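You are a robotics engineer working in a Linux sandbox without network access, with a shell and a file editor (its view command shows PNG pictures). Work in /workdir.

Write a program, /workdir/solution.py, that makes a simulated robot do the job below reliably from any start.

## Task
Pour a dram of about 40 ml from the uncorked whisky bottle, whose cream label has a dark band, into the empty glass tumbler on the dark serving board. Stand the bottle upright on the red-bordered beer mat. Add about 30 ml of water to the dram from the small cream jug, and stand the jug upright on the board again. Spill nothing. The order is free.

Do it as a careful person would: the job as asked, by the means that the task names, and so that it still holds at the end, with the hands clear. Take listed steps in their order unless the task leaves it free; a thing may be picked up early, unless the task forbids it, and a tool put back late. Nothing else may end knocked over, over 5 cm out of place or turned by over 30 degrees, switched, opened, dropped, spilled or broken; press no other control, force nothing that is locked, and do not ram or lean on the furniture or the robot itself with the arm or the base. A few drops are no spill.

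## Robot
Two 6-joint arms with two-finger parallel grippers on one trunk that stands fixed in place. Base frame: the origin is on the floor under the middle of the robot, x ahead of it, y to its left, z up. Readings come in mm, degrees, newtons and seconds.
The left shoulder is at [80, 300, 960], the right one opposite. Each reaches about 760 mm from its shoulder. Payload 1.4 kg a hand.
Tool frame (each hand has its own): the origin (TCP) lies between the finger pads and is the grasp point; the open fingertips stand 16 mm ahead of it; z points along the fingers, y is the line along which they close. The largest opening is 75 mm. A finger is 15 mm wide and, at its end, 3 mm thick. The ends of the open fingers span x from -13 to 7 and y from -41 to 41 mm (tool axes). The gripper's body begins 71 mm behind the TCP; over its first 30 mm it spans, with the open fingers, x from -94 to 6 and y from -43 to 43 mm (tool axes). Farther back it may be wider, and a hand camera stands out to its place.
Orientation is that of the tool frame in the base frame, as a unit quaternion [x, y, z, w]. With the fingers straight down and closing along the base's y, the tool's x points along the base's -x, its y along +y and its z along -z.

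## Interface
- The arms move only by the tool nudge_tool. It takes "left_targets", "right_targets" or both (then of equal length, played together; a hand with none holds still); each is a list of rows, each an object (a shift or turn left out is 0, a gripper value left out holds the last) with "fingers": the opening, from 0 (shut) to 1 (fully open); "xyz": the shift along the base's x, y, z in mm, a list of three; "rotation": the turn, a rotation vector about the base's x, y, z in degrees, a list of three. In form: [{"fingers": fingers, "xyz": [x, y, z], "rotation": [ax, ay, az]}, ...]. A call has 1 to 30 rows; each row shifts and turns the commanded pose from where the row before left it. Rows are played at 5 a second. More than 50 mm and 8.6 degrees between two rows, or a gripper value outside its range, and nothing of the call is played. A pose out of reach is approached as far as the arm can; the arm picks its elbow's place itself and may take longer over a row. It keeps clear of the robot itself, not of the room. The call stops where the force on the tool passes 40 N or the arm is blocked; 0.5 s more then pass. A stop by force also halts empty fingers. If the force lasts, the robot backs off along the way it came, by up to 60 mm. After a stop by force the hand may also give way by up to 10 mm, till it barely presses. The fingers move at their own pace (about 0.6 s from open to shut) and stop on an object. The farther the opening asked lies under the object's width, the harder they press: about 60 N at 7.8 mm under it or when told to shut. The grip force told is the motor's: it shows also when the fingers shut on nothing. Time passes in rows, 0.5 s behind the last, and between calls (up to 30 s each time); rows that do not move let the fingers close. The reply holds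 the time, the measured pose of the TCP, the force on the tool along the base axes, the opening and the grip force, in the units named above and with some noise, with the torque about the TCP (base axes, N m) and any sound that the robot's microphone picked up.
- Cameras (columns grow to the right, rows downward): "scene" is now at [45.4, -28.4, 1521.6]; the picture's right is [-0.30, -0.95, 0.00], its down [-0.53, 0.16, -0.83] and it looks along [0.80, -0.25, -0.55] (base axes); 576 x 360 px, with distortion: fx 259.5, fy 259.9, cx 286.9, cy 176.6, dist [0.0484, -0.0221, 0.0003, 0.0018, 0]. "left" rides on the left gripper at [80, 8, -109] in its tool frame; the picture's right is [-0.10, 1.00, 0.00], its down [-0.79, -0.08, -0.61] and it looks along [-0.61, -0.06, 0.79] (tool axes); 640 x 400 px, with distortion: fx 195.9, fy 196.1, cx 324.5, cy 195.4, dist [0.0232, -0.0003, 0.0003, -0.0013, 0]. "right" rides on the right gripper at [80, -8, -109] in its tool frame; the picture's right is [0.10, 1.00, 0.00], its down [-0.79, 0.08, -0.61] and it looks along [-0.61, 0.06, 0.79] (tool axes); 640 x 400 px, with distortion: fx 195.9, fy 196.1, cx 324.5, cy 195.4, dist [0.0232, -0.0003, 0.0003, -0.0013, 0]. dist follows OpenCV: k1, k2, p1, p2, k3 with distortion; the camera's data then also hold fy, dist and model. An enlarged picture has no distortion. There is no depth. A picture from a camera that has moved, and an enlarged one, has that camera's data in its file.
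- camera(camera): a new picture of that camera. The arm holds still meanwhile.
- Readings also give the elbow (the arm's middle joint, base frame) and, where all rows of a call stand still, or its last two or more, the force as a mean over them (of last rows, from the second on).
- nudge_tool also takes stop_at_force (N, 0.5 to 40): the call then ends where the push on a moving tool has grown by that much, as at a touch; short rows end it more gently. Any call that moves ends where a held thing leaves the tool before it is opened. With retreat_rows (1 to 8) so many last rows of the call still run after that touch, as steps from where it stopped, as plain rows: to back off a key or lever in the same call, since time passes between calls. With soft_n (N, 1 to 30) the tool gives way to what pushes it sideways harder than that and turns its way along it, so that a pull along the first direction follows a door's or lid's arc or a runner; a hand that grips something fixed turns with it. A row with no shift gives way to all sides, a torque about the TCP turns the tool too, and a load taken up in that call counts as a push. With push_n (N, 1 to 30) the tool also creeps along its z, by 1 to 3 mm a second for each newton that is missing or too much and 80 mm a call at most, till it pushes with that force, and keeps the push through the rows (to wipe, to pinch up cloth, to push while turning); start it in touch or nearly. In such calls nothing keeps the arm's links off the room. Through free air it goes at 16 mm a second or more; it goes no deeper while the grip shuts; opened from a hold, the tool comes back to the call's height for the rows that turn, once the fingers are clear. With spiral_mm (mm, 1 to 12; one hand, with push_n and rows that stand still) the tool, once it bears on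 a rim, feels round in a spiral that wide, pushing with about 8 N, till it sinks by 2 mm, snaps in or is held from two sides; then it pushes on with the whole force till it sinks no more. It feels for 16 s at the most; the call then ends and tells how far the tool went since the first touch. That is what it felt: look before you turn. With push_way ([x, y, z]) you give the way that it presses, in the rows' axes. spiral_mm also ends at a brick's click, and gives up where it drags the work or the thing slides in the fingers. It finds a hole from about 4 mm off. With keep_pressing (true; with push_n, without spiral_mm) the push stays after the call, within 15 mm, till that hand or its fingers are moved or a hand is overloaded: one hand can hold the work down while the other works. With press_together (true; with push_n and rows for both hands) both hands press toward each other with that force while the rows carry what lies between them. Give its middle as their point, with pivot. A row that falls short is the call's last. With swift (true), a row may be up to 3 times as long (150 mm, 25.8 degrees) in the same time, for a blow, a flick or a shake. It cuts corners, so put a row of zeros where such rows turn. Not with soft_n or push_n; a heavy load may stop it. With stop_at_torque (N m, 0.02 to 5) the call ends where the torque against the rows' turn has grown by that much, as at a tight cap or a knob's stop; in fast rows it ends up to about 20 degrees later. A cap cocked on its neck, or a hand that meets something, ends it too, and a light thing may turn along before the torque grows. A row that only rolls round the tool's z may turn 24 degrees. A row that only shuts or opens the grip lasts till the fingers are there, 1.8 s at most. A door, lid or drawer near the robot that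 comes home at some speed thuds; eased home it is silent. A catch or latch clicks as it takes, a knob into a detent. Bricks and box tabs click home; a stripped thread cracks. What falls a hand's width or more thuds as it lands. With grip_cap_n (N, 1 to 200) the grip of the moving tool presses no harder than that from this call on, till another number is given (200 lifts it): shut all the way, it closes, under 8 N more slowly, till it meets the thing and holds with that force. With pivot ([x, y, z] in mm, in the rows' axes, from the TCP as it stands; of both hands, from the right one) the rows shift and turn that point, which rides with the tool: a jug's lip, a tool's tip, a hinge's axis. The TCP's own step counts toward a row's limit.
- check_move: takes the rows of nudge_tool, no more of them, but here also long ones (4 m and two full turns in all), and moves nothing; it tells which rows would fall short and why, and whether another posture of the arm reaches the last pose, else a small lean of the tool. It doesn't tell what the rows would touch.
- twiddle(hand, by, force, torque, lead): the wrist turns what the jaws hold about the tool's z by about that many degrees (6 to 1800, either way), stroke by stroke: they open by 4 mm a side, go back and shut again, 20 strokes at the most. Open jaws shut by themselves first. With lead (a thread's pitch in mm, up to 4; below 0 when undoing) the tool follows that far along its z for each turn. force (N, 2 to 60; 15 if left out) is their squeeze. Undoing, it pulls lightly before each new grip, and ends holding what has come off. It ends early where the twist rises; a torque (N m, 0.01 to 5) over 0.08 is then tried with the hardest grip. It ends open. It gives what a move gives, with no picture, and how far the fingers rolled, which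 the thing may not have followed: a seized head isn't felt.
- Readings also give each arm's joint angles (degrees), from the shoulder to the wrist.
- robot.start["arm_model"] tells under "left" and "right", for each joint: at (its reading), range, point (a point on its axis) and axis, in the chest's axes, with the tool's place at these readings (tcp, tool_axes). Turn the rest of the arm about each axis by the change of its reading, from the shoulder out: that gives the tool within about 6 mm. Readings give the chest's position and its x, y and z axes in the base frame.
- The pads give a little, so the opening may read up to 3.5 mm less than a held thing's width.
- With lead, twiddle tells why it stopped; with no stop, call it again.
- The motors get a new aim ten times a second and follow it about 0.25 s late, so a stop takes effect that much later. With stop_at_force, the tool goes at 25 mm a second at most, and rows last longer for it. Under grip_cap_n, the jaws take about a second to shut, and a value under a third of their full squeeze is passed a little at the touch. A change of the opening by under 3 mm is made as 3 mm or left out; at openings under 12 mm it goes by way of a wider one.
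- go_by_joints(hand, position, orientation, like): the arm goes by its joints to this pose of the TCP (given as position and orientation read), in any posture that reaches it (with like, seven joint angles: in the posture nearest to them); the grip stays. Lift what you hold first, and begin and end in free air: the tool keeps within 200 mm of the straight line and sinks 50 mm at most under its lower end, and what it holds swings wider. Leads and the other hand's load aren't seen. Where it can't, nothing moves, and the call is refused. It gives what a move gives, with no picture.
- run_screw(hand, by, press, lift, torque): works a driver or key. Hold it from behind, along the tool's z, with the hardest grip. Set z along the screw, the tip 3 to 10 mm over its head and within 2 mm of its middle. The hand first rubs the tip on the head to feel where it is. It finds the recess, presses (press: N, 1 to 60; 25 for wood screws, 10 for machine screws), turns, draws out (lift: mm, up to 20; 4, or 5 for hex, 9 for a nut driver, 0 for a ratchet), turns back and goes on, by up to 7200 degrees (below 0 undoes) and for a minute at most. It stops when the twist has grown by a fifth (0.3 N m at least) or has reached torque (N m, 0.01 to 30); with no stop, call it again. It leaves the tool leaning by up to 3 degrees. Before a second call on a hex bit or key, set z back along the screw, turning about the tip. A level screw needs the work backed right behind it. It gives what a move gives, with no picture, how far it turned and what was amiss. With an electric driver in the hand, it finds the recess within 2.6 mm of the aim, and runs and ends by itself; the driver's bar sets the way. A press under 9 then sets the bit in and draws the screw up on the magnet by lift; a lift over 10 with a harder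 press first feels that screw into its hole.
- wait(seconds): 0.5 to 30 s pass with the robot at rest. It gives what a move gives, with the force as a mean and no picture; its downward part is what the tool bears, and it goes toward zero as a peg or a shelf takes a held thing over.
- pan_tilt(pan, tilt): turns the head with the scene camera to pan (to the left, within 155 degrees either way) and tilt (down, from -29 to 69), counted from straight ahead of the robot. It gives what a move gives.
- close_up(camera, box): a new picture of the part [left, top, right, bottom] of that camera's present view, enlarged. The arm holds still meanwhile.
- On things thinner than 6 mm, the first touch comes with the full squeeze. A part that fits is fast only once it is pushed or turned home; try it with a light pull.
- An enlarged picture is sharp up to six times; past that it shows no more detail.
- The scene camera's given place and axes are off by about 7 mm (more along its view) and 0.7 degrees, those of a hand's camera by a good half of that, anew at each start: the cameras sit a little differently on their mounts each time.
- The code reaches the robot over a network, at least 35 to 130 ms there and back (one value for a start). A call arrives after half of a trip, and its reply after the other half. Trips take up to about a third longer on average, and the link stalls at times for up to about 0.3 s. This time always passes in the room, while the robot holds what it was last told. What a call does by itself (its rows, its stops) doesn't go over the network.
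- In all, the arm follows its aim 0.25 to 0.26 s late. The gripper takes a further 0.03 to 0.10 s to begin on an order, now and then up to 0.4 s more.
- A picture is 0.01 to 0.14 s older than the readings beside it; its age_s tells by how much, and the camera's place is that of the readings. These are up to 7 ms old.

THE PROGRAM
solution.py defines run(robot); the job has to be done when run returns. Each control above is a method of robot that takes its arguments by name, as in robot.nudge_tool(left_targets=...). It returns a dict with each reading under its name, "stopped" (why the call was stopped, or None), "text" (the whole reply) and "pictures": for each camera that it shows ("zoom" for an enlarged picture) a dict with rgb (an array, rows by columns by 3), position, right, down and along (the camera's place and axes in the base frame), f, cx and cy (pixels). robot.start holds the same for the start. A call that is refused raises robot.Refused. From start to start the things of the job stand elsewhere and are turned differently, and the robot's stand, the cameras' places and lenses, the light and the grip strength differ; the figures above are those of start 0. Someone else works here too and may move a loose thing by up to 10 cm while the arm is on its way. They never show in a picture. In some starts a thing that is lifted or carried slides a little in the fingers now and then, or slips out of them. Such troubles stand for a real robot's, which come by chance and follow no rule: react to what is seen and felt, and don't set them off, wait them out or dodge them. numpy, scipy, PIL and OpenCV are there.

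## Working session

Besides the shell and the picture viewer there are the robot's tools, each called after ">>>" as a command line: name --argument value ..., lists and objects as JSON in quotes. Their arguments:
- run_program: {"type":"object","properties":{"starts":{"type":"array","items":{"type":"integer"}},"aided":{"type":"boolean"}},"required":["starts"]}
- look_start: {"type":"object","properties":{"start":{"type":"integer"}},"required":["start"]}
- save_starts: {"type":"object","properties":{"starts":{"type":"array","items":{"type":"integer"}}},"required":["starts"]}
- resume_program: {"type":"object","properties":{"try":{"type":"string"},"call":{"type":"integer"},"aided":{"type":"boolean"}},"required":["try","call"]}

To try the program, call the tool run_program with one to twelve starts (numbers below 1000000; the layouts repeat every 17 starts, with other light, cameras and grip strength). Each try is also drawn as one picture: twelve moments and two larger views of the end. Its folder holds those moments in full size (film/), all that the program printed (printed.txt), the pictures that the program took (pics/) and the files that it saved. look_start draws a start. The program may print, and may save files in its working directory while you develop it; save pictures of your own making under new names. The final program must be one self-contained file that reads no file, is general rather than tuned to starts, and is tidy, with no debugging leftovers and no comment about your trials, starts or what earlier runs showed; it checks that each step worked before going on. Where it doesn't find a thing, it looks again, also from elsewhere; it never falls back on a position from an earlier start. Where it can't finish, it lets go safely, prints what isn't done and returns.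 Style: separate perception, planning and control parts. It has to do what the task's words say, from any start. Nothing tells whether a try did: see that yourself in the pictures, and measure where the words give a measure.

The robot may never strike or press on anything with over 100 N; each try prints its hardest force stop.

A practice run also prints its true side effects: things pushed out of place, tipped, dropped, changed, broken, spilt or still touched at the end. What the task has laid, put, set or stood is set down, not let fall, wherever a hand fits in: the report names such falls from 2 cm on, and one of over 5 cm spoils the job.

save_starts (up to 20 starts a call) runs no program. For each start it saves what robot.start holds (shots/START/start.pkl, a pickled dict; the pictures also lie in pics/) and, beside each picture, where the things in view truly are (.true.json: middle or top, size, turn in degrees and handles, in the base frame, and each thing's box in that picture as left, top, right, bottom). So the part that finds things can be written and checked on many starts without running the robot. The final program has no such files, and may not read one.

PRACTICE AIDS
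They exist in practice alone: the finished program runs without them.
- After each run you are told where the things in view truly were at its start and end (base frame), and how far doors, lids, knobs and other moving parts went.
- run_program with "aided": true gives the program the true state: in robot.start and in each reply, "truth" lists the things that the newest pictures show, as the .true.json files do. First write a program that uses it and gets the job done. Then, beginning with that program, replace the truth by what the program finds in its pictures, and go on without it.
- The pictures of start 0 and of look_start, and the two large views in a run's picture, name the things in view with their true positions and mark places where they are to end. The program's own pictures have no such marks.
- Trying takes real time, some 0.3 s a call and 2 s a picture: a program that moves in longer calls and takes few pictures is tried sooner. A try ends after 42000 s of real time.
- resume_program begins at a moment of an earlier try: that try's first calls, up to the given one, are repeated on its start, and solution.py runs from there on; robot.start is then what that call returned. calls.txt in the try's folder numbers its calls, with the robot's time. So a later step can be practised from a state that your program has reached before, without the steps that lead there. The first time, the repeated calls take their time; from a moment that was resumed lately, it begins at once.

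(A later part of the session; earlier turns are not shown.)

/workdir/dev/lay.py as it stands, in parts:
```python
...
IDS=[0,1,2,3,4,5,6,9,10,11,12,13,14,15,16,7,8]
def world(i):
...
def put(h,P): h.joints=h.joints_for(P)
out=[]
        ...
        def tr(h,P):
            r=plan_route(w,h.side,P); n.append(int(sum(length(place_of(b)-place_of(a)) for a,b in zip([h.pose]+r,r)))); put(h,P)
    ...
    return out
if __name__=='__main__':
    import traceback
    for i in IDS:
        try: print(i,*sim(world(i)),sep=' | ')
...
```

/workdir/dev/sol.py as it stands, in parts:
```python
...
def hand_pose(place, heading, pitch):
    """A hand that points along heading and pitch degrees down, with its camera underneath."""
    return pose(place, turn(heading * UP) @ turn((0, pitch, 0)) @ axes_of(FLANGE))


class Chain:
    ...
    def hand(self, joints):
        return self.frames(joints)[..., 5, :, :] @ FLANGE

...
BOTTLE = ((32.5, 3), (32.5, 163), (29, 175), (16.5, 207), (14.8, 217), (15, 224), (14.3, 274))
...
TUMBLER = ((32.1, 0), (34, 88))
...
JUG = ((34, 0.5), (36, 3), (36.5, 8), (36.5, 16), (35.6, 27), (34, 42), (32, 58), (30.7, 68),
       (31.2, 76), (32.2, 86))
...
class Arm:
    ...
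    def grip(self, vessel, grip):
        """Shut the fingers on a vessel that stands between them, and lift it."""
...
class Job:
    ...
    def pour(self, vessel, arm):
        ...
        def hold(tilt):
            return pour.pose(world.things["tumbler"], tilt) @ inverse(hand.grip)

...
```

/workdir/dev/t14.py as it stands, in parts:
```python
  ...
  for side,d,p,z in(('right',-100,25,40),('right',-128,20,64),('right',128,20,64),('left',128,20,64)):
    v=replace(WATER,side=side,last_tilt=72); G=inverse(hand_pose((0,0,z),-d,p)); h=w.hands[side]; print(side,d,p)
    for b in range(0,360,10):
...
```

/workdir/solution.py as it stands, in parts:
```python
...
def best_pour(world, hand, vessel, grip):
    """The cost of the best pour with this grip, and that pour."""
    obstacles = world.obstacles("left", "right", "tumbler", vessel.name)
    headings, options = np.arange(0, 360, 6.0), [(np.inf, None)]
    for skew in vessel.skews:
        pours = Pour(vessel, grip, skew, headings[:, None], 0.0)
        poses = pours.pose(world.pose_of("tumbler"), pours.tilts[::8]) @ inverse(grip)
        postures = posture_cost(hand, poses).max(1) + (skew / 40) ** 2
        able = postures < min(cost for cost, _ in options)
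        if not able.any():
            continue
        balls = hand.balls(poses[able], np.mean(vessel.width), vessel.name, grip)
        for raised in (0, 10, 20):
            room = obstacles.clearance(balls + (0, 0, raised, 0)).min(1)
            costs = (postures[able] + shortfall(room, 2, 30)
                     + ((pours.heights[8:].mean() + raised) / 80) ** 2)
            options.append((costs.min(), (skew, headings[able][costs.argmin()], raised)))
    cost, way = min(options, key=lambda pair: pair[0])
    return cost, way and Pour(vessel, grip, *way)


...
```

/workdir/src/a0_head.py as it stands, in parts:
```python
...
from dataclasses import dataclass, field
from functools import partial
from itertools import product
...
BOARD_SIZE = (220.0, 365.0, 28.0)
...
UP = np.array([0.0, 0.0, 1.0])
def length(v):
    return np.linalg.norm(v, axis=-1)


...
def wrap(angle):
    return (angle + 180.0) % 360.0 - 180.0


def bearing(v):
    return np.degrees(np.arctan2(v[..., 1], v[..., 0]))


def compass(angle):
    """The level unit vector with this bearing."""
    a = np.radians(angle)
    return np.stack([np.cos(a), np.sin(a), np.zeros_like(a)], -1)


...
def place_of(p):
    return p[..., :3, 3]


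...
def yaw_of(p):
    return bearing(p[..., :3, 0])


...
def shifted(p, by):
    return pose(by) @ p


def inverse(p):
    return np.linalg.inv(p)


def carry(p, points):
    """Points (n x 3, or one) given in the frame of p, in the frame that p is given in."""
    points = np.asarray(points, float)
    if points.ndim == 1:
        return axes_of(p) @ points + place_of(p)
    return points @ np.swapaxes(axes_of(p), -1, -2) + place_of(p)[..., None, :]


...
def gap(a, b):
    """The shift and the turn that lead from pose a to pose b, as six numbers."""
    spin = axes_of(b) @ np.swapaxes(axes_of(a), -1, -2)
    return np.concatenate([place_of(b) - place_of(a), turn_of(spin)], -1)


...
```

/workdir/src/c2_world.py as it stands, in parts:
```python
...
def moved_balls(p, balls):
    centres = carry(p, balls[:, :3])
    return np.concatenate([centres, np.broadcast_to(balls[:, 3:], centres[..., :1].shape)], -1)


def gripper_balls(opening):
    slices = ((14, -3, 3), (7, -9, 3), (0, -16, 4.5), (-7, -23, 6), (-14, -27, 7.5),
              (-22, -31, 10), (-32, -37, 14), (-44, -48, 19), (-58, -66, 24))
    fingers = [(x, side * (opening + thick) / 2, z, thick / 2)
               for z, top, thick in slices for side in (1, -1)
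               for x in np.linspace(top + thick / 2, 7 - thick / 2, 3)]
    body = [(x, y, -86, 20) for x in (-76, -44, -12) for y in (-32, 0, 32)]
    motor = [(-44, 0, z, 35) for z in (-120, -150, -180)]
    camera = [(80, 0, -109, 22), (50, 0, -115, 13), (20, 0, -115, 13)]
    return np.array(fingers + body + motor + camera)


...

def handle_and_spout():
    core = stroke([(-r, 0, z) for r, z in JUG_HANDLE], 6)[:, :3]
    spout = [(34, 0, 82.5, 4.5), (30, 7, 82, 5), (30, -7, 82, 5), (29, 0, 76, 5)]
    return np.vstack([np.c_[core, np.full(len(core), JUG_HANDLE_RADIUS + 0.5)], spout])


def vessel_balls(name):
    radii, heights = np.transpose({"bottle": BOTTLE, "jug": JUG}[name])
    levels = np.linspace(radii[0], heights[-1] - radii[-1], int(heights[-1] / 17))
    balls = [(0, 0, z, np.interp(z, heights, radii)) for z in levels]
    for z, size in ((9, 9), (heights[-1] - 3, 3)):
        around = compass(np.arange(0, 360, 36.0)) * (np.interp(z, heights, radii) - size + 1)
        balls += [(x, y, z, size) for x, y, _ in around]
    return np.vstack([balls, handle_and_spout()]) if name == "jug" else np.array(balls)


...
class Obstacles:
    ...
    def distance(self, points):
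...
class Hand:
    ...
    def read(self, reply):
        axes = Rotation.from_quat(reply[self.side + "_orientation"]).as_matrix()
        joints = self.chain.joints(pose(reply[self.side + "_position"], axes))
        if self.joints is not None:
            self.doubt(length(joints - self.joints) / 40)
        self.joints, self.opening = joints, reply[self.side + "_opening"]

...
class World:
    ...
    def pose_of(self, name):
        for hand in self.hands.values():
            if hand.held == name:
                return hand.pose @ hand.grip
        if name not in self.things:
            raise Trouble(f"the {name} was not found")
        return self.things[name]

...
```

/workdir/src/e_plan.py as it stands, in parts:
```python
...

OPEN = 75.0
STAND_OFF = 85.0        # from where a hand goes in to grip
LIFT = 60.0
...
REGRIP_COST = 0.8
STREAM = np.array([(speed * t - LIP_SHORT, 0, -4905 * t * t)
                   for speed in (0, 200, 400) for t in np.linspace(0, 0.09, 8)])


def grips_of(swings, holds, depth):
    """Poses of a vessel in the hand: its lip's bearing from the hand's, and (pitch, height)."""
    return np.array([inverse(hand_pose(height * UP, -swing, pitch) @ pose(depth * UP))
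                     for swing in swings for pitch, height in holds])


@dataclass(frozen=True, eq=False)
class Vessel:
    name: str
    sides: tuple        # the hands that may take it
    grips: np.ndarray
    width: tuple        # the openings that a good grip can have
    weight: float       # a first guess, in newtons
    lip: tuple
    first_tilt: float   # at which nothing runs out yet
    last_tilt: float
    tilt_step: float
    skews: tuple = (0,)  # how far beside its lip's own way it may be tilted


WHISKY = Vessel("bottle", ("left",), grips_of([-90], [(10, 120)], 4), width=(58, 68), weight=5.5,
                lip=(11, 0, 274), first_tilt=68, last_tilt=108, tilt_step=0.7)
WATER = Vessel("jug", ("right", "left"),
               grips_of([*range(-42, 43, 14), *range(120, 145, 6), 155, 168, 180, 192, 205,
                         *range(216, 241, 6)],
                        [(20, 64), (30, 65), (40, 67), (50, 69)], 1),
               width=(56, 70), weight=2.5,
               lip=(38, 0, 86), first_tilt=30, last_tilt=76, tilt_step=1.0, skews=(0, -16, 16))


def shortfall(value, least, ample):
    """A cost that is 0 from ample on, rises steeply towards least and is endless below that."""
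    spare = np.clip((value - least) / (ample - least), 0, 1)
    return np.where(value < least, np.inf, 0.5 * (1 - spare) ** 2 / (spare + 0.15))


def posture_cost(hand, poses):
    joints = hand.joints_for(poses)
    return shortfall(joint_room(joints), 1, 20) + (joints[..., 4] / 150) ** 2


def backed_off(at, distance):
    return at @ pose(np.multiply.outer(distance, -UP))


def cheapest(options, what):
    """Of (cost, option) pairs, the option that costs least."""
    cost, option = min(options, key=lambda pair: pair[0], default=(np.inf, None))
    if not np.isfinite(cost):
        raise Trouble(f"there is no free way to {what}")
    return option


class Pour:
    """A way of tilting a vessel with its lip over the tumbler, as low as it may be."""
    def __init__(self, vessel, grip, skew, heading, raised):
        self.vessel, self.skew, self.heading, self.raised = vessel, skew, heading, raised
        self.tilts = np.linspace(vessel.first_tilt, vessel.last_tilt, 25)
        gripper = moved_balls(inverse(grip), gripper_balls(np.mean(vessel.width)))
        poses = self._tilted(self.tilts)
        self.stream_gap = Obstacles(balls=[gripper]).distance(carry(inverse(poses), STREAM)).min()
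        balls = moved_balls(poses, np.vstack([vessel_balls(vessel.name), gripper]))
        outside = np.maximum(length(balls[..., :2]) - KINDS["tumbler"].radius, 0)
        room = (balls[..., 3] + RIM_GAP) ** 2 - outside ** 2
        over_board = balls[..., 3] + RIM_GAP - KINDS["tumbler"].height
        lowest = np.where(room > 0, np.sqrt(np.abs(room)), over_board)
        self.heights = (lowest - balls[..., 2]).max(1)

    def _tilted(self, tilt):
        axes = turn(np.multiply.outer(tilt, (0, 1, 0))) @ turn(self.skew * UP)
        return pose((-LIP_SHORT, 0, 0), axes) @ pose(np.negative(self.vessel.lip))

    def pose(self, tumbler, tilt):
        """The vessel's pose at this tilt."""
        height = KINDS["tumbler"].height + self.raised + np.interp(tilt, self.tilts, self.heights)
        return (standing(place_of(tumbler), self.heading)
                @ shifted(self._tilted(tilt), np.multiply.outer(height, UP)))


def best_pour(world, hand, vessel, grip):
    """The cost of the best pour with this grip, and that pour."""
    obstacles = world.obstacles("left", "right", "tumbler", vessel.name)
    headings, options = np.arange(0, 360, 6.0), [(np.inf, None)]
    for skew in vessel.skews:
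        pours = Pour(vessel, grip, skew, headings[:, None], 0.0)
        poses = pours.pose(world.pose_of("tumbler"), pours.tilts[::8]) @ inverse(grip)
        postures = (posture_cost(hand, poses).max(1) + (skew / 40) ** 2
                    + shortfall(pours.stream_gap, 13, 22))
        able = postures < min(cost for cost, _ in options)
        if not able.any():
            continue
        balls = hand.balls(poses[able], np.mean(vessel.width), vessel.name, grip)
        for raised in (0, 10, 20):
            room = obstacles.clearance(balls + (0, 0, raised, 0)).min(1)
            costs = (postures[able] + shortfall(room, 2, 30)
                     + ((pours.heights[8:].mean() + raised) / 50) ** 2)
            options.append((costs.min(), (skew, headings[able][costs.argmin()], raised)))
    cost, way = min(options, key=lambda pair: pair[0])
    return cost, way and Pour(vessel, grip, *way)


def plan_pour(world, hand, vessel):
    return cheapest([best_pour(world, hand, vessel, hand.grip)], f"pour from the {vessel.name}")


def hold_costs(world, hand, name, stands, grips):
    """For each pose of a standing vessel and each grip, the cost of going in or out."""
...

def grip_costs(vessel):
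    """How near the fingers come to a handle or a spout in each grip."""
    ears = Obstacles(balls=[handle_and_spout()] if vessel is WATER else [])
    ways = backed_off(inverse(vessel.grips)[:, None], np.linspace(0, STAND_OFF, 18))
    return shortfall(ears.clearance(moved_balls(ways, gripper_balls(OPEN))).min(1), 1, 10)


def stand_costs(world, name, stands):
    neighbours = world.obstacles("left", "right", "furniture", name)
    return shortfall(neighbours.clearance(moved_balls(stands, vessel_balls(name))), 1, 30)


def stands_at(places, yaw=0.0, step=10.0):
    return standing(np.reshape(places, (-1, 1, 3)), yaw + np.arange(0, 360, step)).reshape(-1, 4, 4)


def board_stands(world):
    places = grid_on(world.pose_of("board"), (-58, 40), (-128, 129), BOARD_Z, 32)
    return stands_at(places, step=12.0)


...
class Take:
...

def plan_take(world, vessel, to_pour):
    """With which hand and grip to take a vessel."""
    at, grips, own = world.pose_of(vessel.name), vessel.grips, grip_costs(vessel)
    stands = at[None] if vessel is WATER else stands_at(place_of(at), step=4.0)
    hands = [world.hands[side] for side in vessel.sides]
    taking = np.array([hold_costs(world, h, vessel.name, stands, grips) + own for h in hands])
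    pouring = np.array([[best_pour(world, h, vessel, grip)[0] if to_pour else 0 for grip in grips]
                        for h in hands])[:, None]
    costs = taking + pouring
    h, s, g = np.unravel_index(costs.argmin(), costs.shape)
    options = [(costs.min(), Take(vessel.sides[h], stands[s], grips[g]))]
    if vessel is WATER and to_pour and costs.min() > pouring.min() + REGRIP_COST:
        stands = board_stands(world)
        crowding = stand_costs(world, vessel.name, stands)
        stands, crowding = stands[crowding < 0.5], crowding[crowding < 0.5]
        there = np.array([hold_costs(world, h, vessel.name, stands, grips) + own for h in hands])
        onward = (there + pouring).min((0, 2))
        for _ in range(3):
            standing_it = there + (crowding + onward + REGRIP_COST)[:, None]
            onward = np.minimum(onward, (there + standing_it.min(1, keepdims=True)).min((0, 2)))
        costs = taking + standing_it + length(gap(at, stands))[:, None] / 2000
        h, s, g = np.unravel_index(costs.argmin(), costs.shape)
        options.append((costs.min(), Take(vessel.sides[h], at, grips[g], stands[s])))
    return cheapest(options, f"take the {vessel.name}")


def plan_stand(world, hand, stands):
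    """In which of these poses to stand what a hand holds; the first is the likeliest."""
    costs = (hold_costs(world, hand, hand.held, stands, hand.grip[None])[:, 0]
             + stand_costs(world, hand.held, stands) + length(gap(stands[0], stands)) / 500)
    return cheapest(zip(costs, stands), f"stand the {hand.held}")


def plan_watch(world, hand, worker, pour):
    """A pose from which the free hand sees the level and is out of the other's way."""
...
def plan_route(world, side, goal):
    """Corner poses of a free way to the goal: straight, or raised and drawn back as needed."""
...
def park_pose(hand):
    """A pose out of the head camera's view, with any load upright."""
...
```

View /workdir/dev/m1.png

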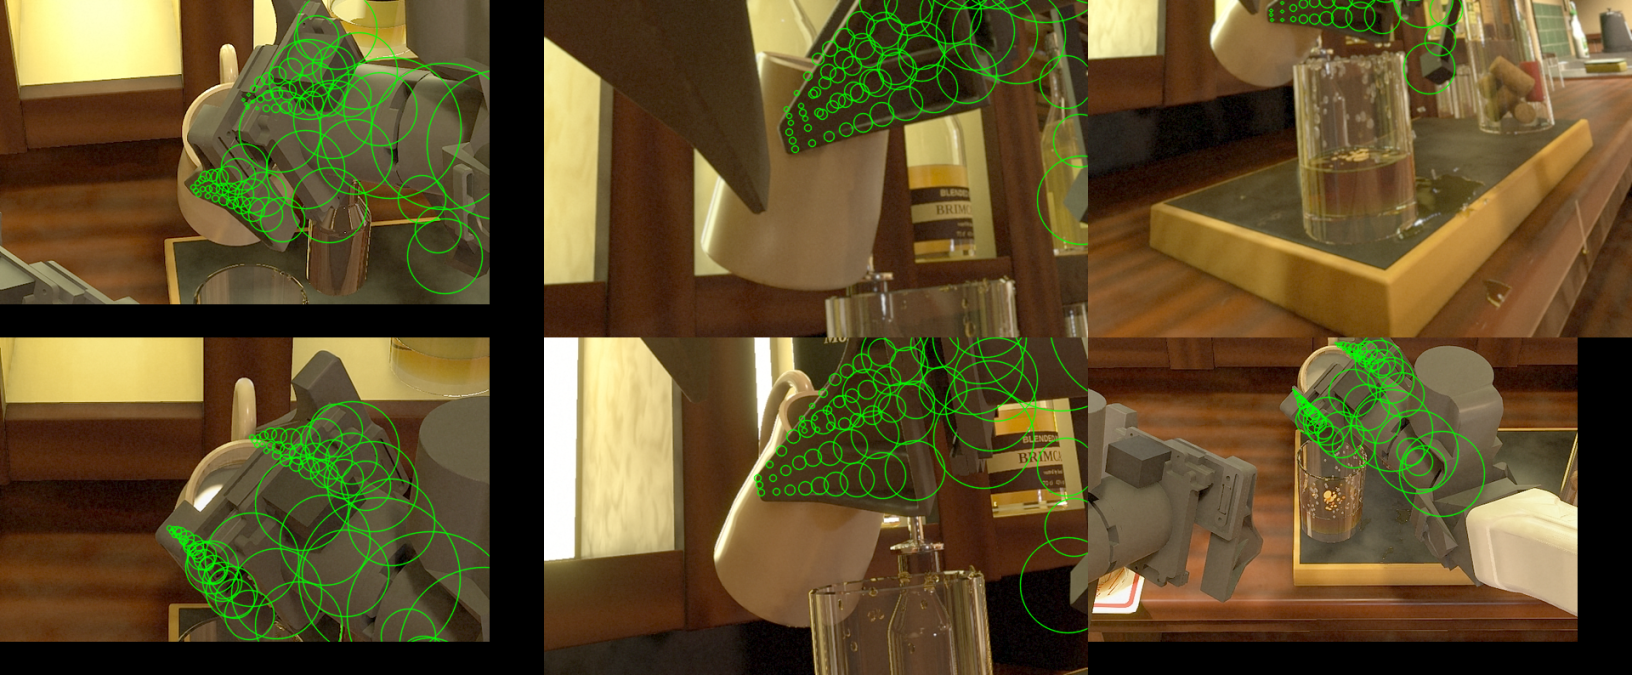

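```bash
cd /workdir && python3 - <<'E'
p='src/c2_world.py'; s=open(p).read()
s=s.replace("""    body = [(x, y, -86, 20)""","""    fingers += [(3, side * (opening / 2 + y), -62, 5) for y in (4, 21) for side in (1, -1)]
    body = [(x, y, -86, 20)""")
s=s.replace("camera = [(80, 0, -109, 22), (50, 0, -115, 13), (20, 0, -115, 13)]","camera = [(83, 0, -113, 20), (52, 0, -116, 10), (30, 0, -116, 10), (10, 0, -116, 10)]")
open(p,'w').write(s)
p='src/e_plan.py'; s=open(p).read()
s=s.replace("last_tilt=76","last_tilt=72")
open(p,'w').write(s)
E
cd dev && cat > g6.py <<'E'
from lay import *
W={i:world(i) for i in(6,12,14,3,5,0)}
for w in W.values(): w.things['bottle']=w.things['mat']
sol.shortfall0=sol.shortfall
sol.shortfall=lambda v,a,b: 0 if (a,b)==(13,22) else sol.shortfall0(v,a,b)
for hold in((50,69),(58,71),(66,72)):
  for d in(130,140,150,165,180):
    g=grips_of([d],[hold],1)[0]; p=Pour(WATER,g,0,0,0); row=[]
    for i,w in W.items():
        c,s,sg,q=min(((c,s,sg,q) for s in('right','left') for sg in(1,-1) for c,q in [best_pour(w,w.hands[s],WATER,grips_of([d*sg],[hold],1)[0])]),key=lambda r:r[0])
        row.append(f"{i}:{c:5.2f} {s[0]}{'+-'[sg<0]}{q.heading:3.0f}/{q.skew:3d}+{q.raised:2d}" if q else f'{i}: none'+' '*13)
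    print(hold[0],d,f"st{p.stream_gap:3.0f}",p.heights[8::5].round().astype(int),*row,sep='|')
E
python3 g6.py
```

```text
50|130|st -1|[29 22 27 33]|6: none             |12: none             |14: none             |3: 0.42 r-234/  0+ 0|5: 0.57 r-240/ 16+ 0|0: 0.30 r-228/  0+ 0
50|140|st  7|[29 22 26 32]|6: none             |12: none             |14: none             |3: 0.38 r-234/  0+ 0|5: 0.58 r-228/ 16+ 0|0: 0.28 r-222/  0+ 0
50|150|st 11|[29 22 23 28]|6: none             |12: none             |14: none             |3: 0.52 r-234/  0+ 0|5: 0.65 r+180/  0+ 0|0: 0.25 r-216/  0+ 0
50|165|st 23|[ 29  22  94 109]|6: none             |12: none             |14: none             |3: 1.06 r-234/-16+10|5: 1.75 r+186/ 16+ 0|0: 0.42 r-216/-16+ 0
50|180|st 21|[ 29  86 105 117]|6: none             |12: none             |14: none             |3: 3.56 r-234/-16+ 0|5: 2.85 r+198/ 16+ 0|0: 2.70 r-210/-16+ 0
58|130|st  6|[29 22 20 26]|6: none             |12: none             |14: none             |3: none             |5: none             |0: 0.22 r-222/  0+ 0
58|140|st 13|[29 22 18 24]|6: none             |12: none             |14: none             |3: none             |5: none             |0: 0.20 r-216/  0+ 0
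58|150|st 20|[29 22 16 20]|6: none             |12: none             |14: none             |3: none             |5: none             |0: 0.17 r-210/  0+ 0
58|165|st 30|[29 22 16 84]|6: none             |12: none             |14: none             |3: none             |5: none             |0: 0.34 r-210/-16+ 0
58|180|st 25|[29 22 73 98]|6: none             |12: none             |14: none             |3: none             |5: none             |0: 0.84 r+192/ 16+ 0
66|130|st 10|[29 22 16 20]|6: none             |12: none             |14: none             |3: none             |5: none             |0: 0.19 r-222/  0+ 0
66|140|st 17|[29 22 16 17]|6: none             |12: none             |14: none             |3: none             |5: none             |0: 0.16 r-210/  0+ 0
66|150|st 23|[29 22 16 12]|6: none             |12: none             |14: none             |3: none             |5: none             |0: 0.14 r-210/  0+ 0
66|165|st 33|[29 22 16 12]|6: none             |12: none             |14: none             |3: none             |5: none             |0: 0.20 r-204/  0+ 0
66|180|st 27|[29 22 16 12]|6: none             |12: none             |14: none             |3: none             |5: none             |0: 0.29 r+198/  0+ 0
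```

```bash
cd /workdir && python3 - <<'E'
p='src/e_plan.py'; s=open(p).read()
a=s.index("OPEN = 75.0"); b=s.index("def shortfall")
s=s[:a]+'''OPEN = 75.0
STAND_OFF = 85.0        # from where a hand goes in to grip
LOW_LIFT = 20.0         # for moves on the board
LIFT = 60.0
LIP_SHORT = 13.0        # how far before the tumbler's middle the lip is held
RIM_GAP = 10.0          # between the tumbler and what is poured from
LEEWAY = 38.0           # how far from its place the tumbler may be left
REGRIP_COST = 0.8


def grips_of(swings, holds, depth):
    """Poses of a vessel in the hand: its lip's bearing from the hand's, and (pitch, height)."""
    return np.array([inverse(hand_pose(height * UP, -swing, pitch) @ pose(depth * UP))
                     for swing in swings for pitch, height in holds])


@dataclass(frozen=True, eq=False)
class Vessel:
    name: str
    sides: tuple                # the hands that may take it
    grips: np.ndarray
    width: tuple                # the openings that a good grip can have
    weight: float               # a first guess, in newtons
    lip: tuple = None
    first_tilt: float = 0.0     # at which nothing runs out yet
    last_tilt: float = 0.0
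    tilt_step: float = 0.0
    skews: tuple = (0,)         # how far beside its lip's own way it may be tilted


WHISKY = Vessel("bottle", ("left",), grips_of([-90], [(10, 120)], 4), width=(58, 68), weight=5.5,
                lip=(11, 0, 274), first_tilt=68, last_tilt=108, tilt_step=0.7)
WATER = Vessel("jug", ("right", "left"),
               grips_of([*range(-42, 43, 7), 120, 130, 145, 162, 180, 198, 215, 230, 240],
                        [(20, 66), (30, 67), (40, 68), (50, 69)], 1),
               width=(56, 70), weight=2.5,
               lip=(38, 0, 86), first_tilt=30, last_tilt=72, tilt_step=1.2, skews=(0, -16, 16))
GLASS = Vessel("tumbler", ("left", "right"), grips_of([0], [(20, 70), (28, 64)], 2),
               width=(62, 71), weight=2.5)
VESSELS = {vessel.name: vessel for vessel in (WHISKY, WATER, GLASS)}


'''+s[b:]
s=s.replace("""        poses = self._tilted(self.tilts)
        self.stream_gap = Obstacles(balls=[gripper]).distance(carry(inverse(poses), STREAM)).min()
        balls = moved_balls(poses, np.vstack([vessel_balls(vessel.name), gripper]))
""","""        balls = np.vstack([vessel_balls(vessel.name), gripper])
        balls = moved_balls(self._tilted(self.tilts), balls)
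""")
s=s.replace("""        postures = (posture_cost(hand, poses).max(1) + (skew / 40) ** 2
                    + shortfall(pours.stream_gap, 13, 22))
""","""        postures = posture_cost(hand, poses).max(1) + (skew / 40) ** 2
""")
s=s.replace('''def best_pour(world, hand, vessel, grip):
    """The cost of the best pour with this grip, and that pour."""
''','''def best_pour(world, hand, vessel, grip, tumbler):
    """The cost of the best pour with this grip, and that pour."""
    if vessel is WATER and grip[2, 0] < 0:
        return np.inf, None     # a spout that points at the hand would pour over the fingers
''')
s=s.replace('pours.pose(world.pose_of("tumbler"), pours.tilts[::8])','pours.pose(tumbler, pours.tilts[::6])')
s=s.replace('''    return cheapest([best_pour(world, hand, vessel, hand.grip)], f"pour from the {vessel.name}")
''','''    return cheapest([best_pour(world, hand, vessel, hand.grip, world.pose_of("tumbler"))],
                    f"pour from the {vessel.name}")


def pour_costs(world, vessel, tumbler):
    """The cost of pouring, for each hand and grip."""
    usable = np.isfinite(grip_costs(vessel))
    return np.array([[best_pour(world, world.hands[side], vessel, grip, tumbler)[0] if good
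                      else np.inf for grip, good in zip(vessel.grips, usable)]
                     for side in vessel.sides])
''')
a=s.index("def plan_take"); b=s.index("def plan_stand")
s=s[:a]+'''def take_costs(world, vessel, stands):
    """The cost of taking or standing a vessel, for each hand, pose and grip."""
    return grip_costs(vessel) + np.array([
        hold_costs(world, world.hands[side], vessel.name, stands, vessel.grips)
        for side in vessel.sides])


def ways_round(vessel, at):
    """The poses that a standing vessel may be counted to have."""
    return at[None] if vessel is WATER else stands_at(place_of(at), step=4.0)


def plan_take(world, vessel, to_pour):
    """With which hand and grip to take a vessel."""
    at, grips = world.pose_of(vessel.name), vessel.grips
    stands = ways_round(vessel, at)
    taking = take_costs(world, vessel, stands)
    pouring = pour_costs(world, vessel, world.pose_of("tumbler"))[:, None] if to_pour else 0
    costs = taking + pouring
    h, s, g = np.unravel_index(costs.argmin(), costs.shape)
    options = [(costs.min(), Take(vessel.sides[h], stands[s], grips[g]))]
    if vessel is WATER and to_pour and costs.min() > pouring.min() + REGRIP_COST:
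        stands = board_stands(world)
        crowding = stand_costs(world, vessel.name, stands)
        stands, crowding = stands[crowding < 0.5], crowding[crowding < 0.5]
        there = take_costs(world, vessel, stands)
        onward = (there + pouring).min((0, 2))
        for _ in range(3):
            standing_it = there + (crowding + onward + REGRIP_COST)[:, None]
            onward = np.minimum(onward, (there + standing_it.min(1, keepdims=True)).min((0, 2)))
        costs = taking + standing_it + length(gap(at, stands))[:, None] / 2000
        h, s, g = np.unravel_index(costs.argmin(), costs.shape)
        options.append((costs.min(), Take(vessel.sides[h], at, grips[g], stands[s])))
    return cheapest(options, f"take the {vessel.name}")


def best_shift(world, place):
    """The cost of moving the tumbler to a place without turning it, and how to take it."""
    here, there = (ways_round(GLASS, at) for at in (world.pose_of("tumbler"), pose(place)))
    costs = take_costs(world, GLASS, here) + take_costs(world, GLASS, there)
    h, s, g = np.unravel_index(costs.argmin(), costs.shape)
    return (costs.min() + REGRIP_COST + stand_costs(world, "tumbler", there[s]),
            Take(GLASS.sides[h], here[s], GLASS.grips[g], there[s]))


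def plan_fetch(world, vessel):
    """How to bring the tumbler within a good reach for pouring; None if it is best left."""
    tumbler, board = world.pose_of("tumbler"), world.pose_of("board")
    taking = take_costs(world, vessel, ways_round(vessel, world.pose_of(vessel.name))).min(1)
    taking = np.minimum(taking, grip_costs(vessel) + 1.5 * REGRIP_COST)
    options = [((taking + pour_costs(world, vessel, tumbler)).min(), None)]
    shifts = [far * compass(way) for far in (LEEWAY - 4, 90, 150) for way in range(90, 271, 30)]
    edge = np.multiply(BOARD_SIZE, (0.5, 0.5, 1)) - (45, 45, 0)
    for place in carry(board, np.clip(place_of(inverse(board) @ tumbler) + shifts, -edge, edge)):
        cost, take = best_shift(world, place)
        cost *= 1 if length(place - place_of(tumbler)) < LEEWAY else 2
        if cost + taking.min() < min(total for total, _ in options):
            options.append((cost + (taking + pour_costs(world, vessel, take.move_to)).min(), take))
    return cheapest(options, f"reach the tumbler with the {vessel.name}")


'''+s[b:]
s=s.replace("def grip_costs(vessel):","@cache\ndef grip_costs(vessel):")
open(p,'w').write(s)
p='src/a0_head.py'; s=open(p).read()
s=s.replace("from functools import partial","from functools import cache, partial"); open(p,'w').write(s)
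p='src/c2_world.py'; s=open(p).read()
s=s.replace('{"bottle": BOTTLE, "jug": JUG}','{"bottle": BOTTLE, "jug": JUG, "tumbler": TUMBLER}').replace("def vessel_balls","@cache\ndef vessel_balls").replace("def handle_and_spout","@cache\ndef handle_and_spout"); open(p,'w').write(s)
p='dev/lay.py'; s=open(p).read()
a=s.index("def sim"); b=s.index("if __name__")
s=s[:a]+'''def tr(w,h,P): plan_route(w,h.side,P); put(h,P)
def handle(w,v,t):
        G=t.grip; g=t.at@inverse(G)
        h=w.hands[t.side]; o=w.hands['left' if t.side=='right' else 'right']; home=w.things[v.name]
        out.append(f"{v.name[0]}{t.side[0]} h{bearing(g[:3,2]):.0f} p{-np.degrees(np.arcsin(g[2,2])):.0f} d{wrap(yaw_of(g@G)-bearing(g[:3,2])):.0f} c{hold_costs(w,h,v.name,t.at[None],G[None])[0,0]:.1f}")
        up=LOW_LIFT if t.move_to is not None else LIFT
        tr(w,h,backed_off(g,85)); put(h,shifted(g,up*UP)); del w.things[v.name]; h.held=v.name; h.grip=G; h.opening=65
        if t.move_to is None:
            c,p=best_pour(w,h,v,G,w.things['tumbler']); W=plan_watch(w,o,h,p); tr(w,o,W)
            tr(w,h,shifted(p.pose(w.things['tumbler'],v.first_tilt),10*UP)@inverse(G))
            s=plan_stand(w,h,stands_at(carry(w.things['mat'],2*UP),-100) if v is WHISKY else np.vstack([home[None],board_stands(w)]))
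            e=place_of(W@o.mount)-place_of(w.things['tumbler']); out[-1]+=f" pour{p.heading:.0f}/{p.skew}+{p.raised} c{c:.2f} w{bearing(e):.0f},{length(e):.0f}"
            if v is WHISKY: out[-1]=f"b{c:.1f}"
        else: s=t.move_to; out[-1]+=f" MOVE {gap(t.at,s)[[0,1,5]].round().astype(int)}"
        tr(w,h,shifted(s,up*UP)@inverse(G)); h.held=None; h.opening=75; w.things[v.name]=s; put(h,backed_off(s@inverse(G),85)); tr(w,h,park_pose(h)); tr(w,o,park_pose(o))
def sim(w,verb=True):
    out.clear(); home=place_of(w.things['tumbler'])
    for v in(WHISKY,WATER):
      for k in range(6):
        t=plan_fetch(w,v)
        if t: handle(w,GLASS,t); continue
        t=plan_take(w,v,True); handle(w,v,t)
        if t.move_to is None: break
    if length(home-place_of(w.things['tumbler']))>LEEWAY: handle(w,GLASS,cheapest([best_shift(w,home)],'back'))
    return out
'''+s[b:].replace("for i in IDS:","for i in [int(a) for a in sys.argv[1:]] or IDS:")
open(p,'w').write(s)
E
cd dev && export OMP_NUM_THREADS=1 OPENBLAS_NUM_THREADS=1 && python3 -c "import tools" && time (python3 lay.py 0 1 2 3 4 5 6 7 8 > /tmp/a.txt 2>&1 & sleep 3; python3 lay.py 9 10 11 12 13 14 15 16 > /tmp/b.txt 2>&1; wait); cat /tmp/a.txt /tmp/b.txt
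```

```text
0 b0.4 jr h8 p50 d-120 c1.5 MOVE [-18  18  28] jr h-49 p40 d-35 c0.2 there is no free way to move the right hand [59, 52, 40, 31, 1281, 1058]
1 | b0.3 | jr h41 p40 d42 c0.1 pour96/-16+0 c0.48 w138,337
2 | b0.3 | jr h41 p40 d42 c1.1 pour108/-16+0 c0.51 w146,337
3 | b0.5 | tr h0 p28 d0 c0.0 MOVE [-90   3   0] | jr h16 p30 d28 c0.0 pour102/-16+0 c0.35 w138,337 | tr h0 p28 d0 c0.0 MOVE [90 -3  0]
4 | b0.4 | jr h23 p30 d28 c0.0 pour102/-16+0 c0.36 w138,337
5 | b0.3 | tl h-36 p28 d0 c0.0 MOVE [-20 -17   0] | jr h48 p40 d42 c0.1 MOVE [  7 -32 -42] | jr h20 p20 d28 c0.0 pour108/-16+0 c0.94 w146,337
6 | b0.5 | tl h-32 p20 d0 c0.0 MOVE [-123  -15    0] | jr h-16 p40 d-120 c0.0 MOVE [10 22 52] | jl h-56 p20 d-28 c2.3 pour246/16+0 c0.42 w-150,337 | tl h-32 p20 d0 c0.0 MOVE [123  15   0]
7 | b0.4 | jr h-53 p40 d-42 c0.1 pour282/16+0 c0.40 w154,398
8 b0.4 tl h-32 p28 d0 c0.0 MOVE [-60 -49   0] there is no free way to take the jug [59, 52, 1198, 1058]
9 | b0.3 | jr h59 p50 d35 c0.0 MOVE [  7   0 -70] | jl h-4 p20 d28 c0.1 pour54/-16+0 c0.48 w-118,398
10 | b0.3 | jr h12 p20 d28 c0.0 pour96/-16+0 c0.78 w146,337
11 b0.3 there is no free way to reach the tumbler with the jug [59, 50, 1223, 1058]
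12 b0.6 there is no free way to reach the tumbler with the jug [59, 50, 1223, 1058]
13 | b0.3 | jr h60 p50 d35 c0.1 MOVE [ 10 -32 -71] | jl h-4 p20 d28 c0.1 pour54/-16+0 c0.39 w-142,398
14 b0.4 there is no free way to reach the tumbler with the jug [59, 50, 1223, 1058]
15 | b0.3 | jr h40 p40 d42 c0.2 pour108/-16+0 c0.42 w138,337
16 | b0.3 | jr h-30 p30 d-145 c0.3 MOVE [-66  33  43] | jr h-2 p50 d-130 c0.0 MOVE [-2 32 60] | jr h-30 p40 d-42 c0.3 MOVE [ 0  0 60] | jr h16 p20 d-28 c0.0 pour306/16+0 c0.36 w114,337
real	1m32.227s
user	2m46.568s
sys	0m4.734s
```

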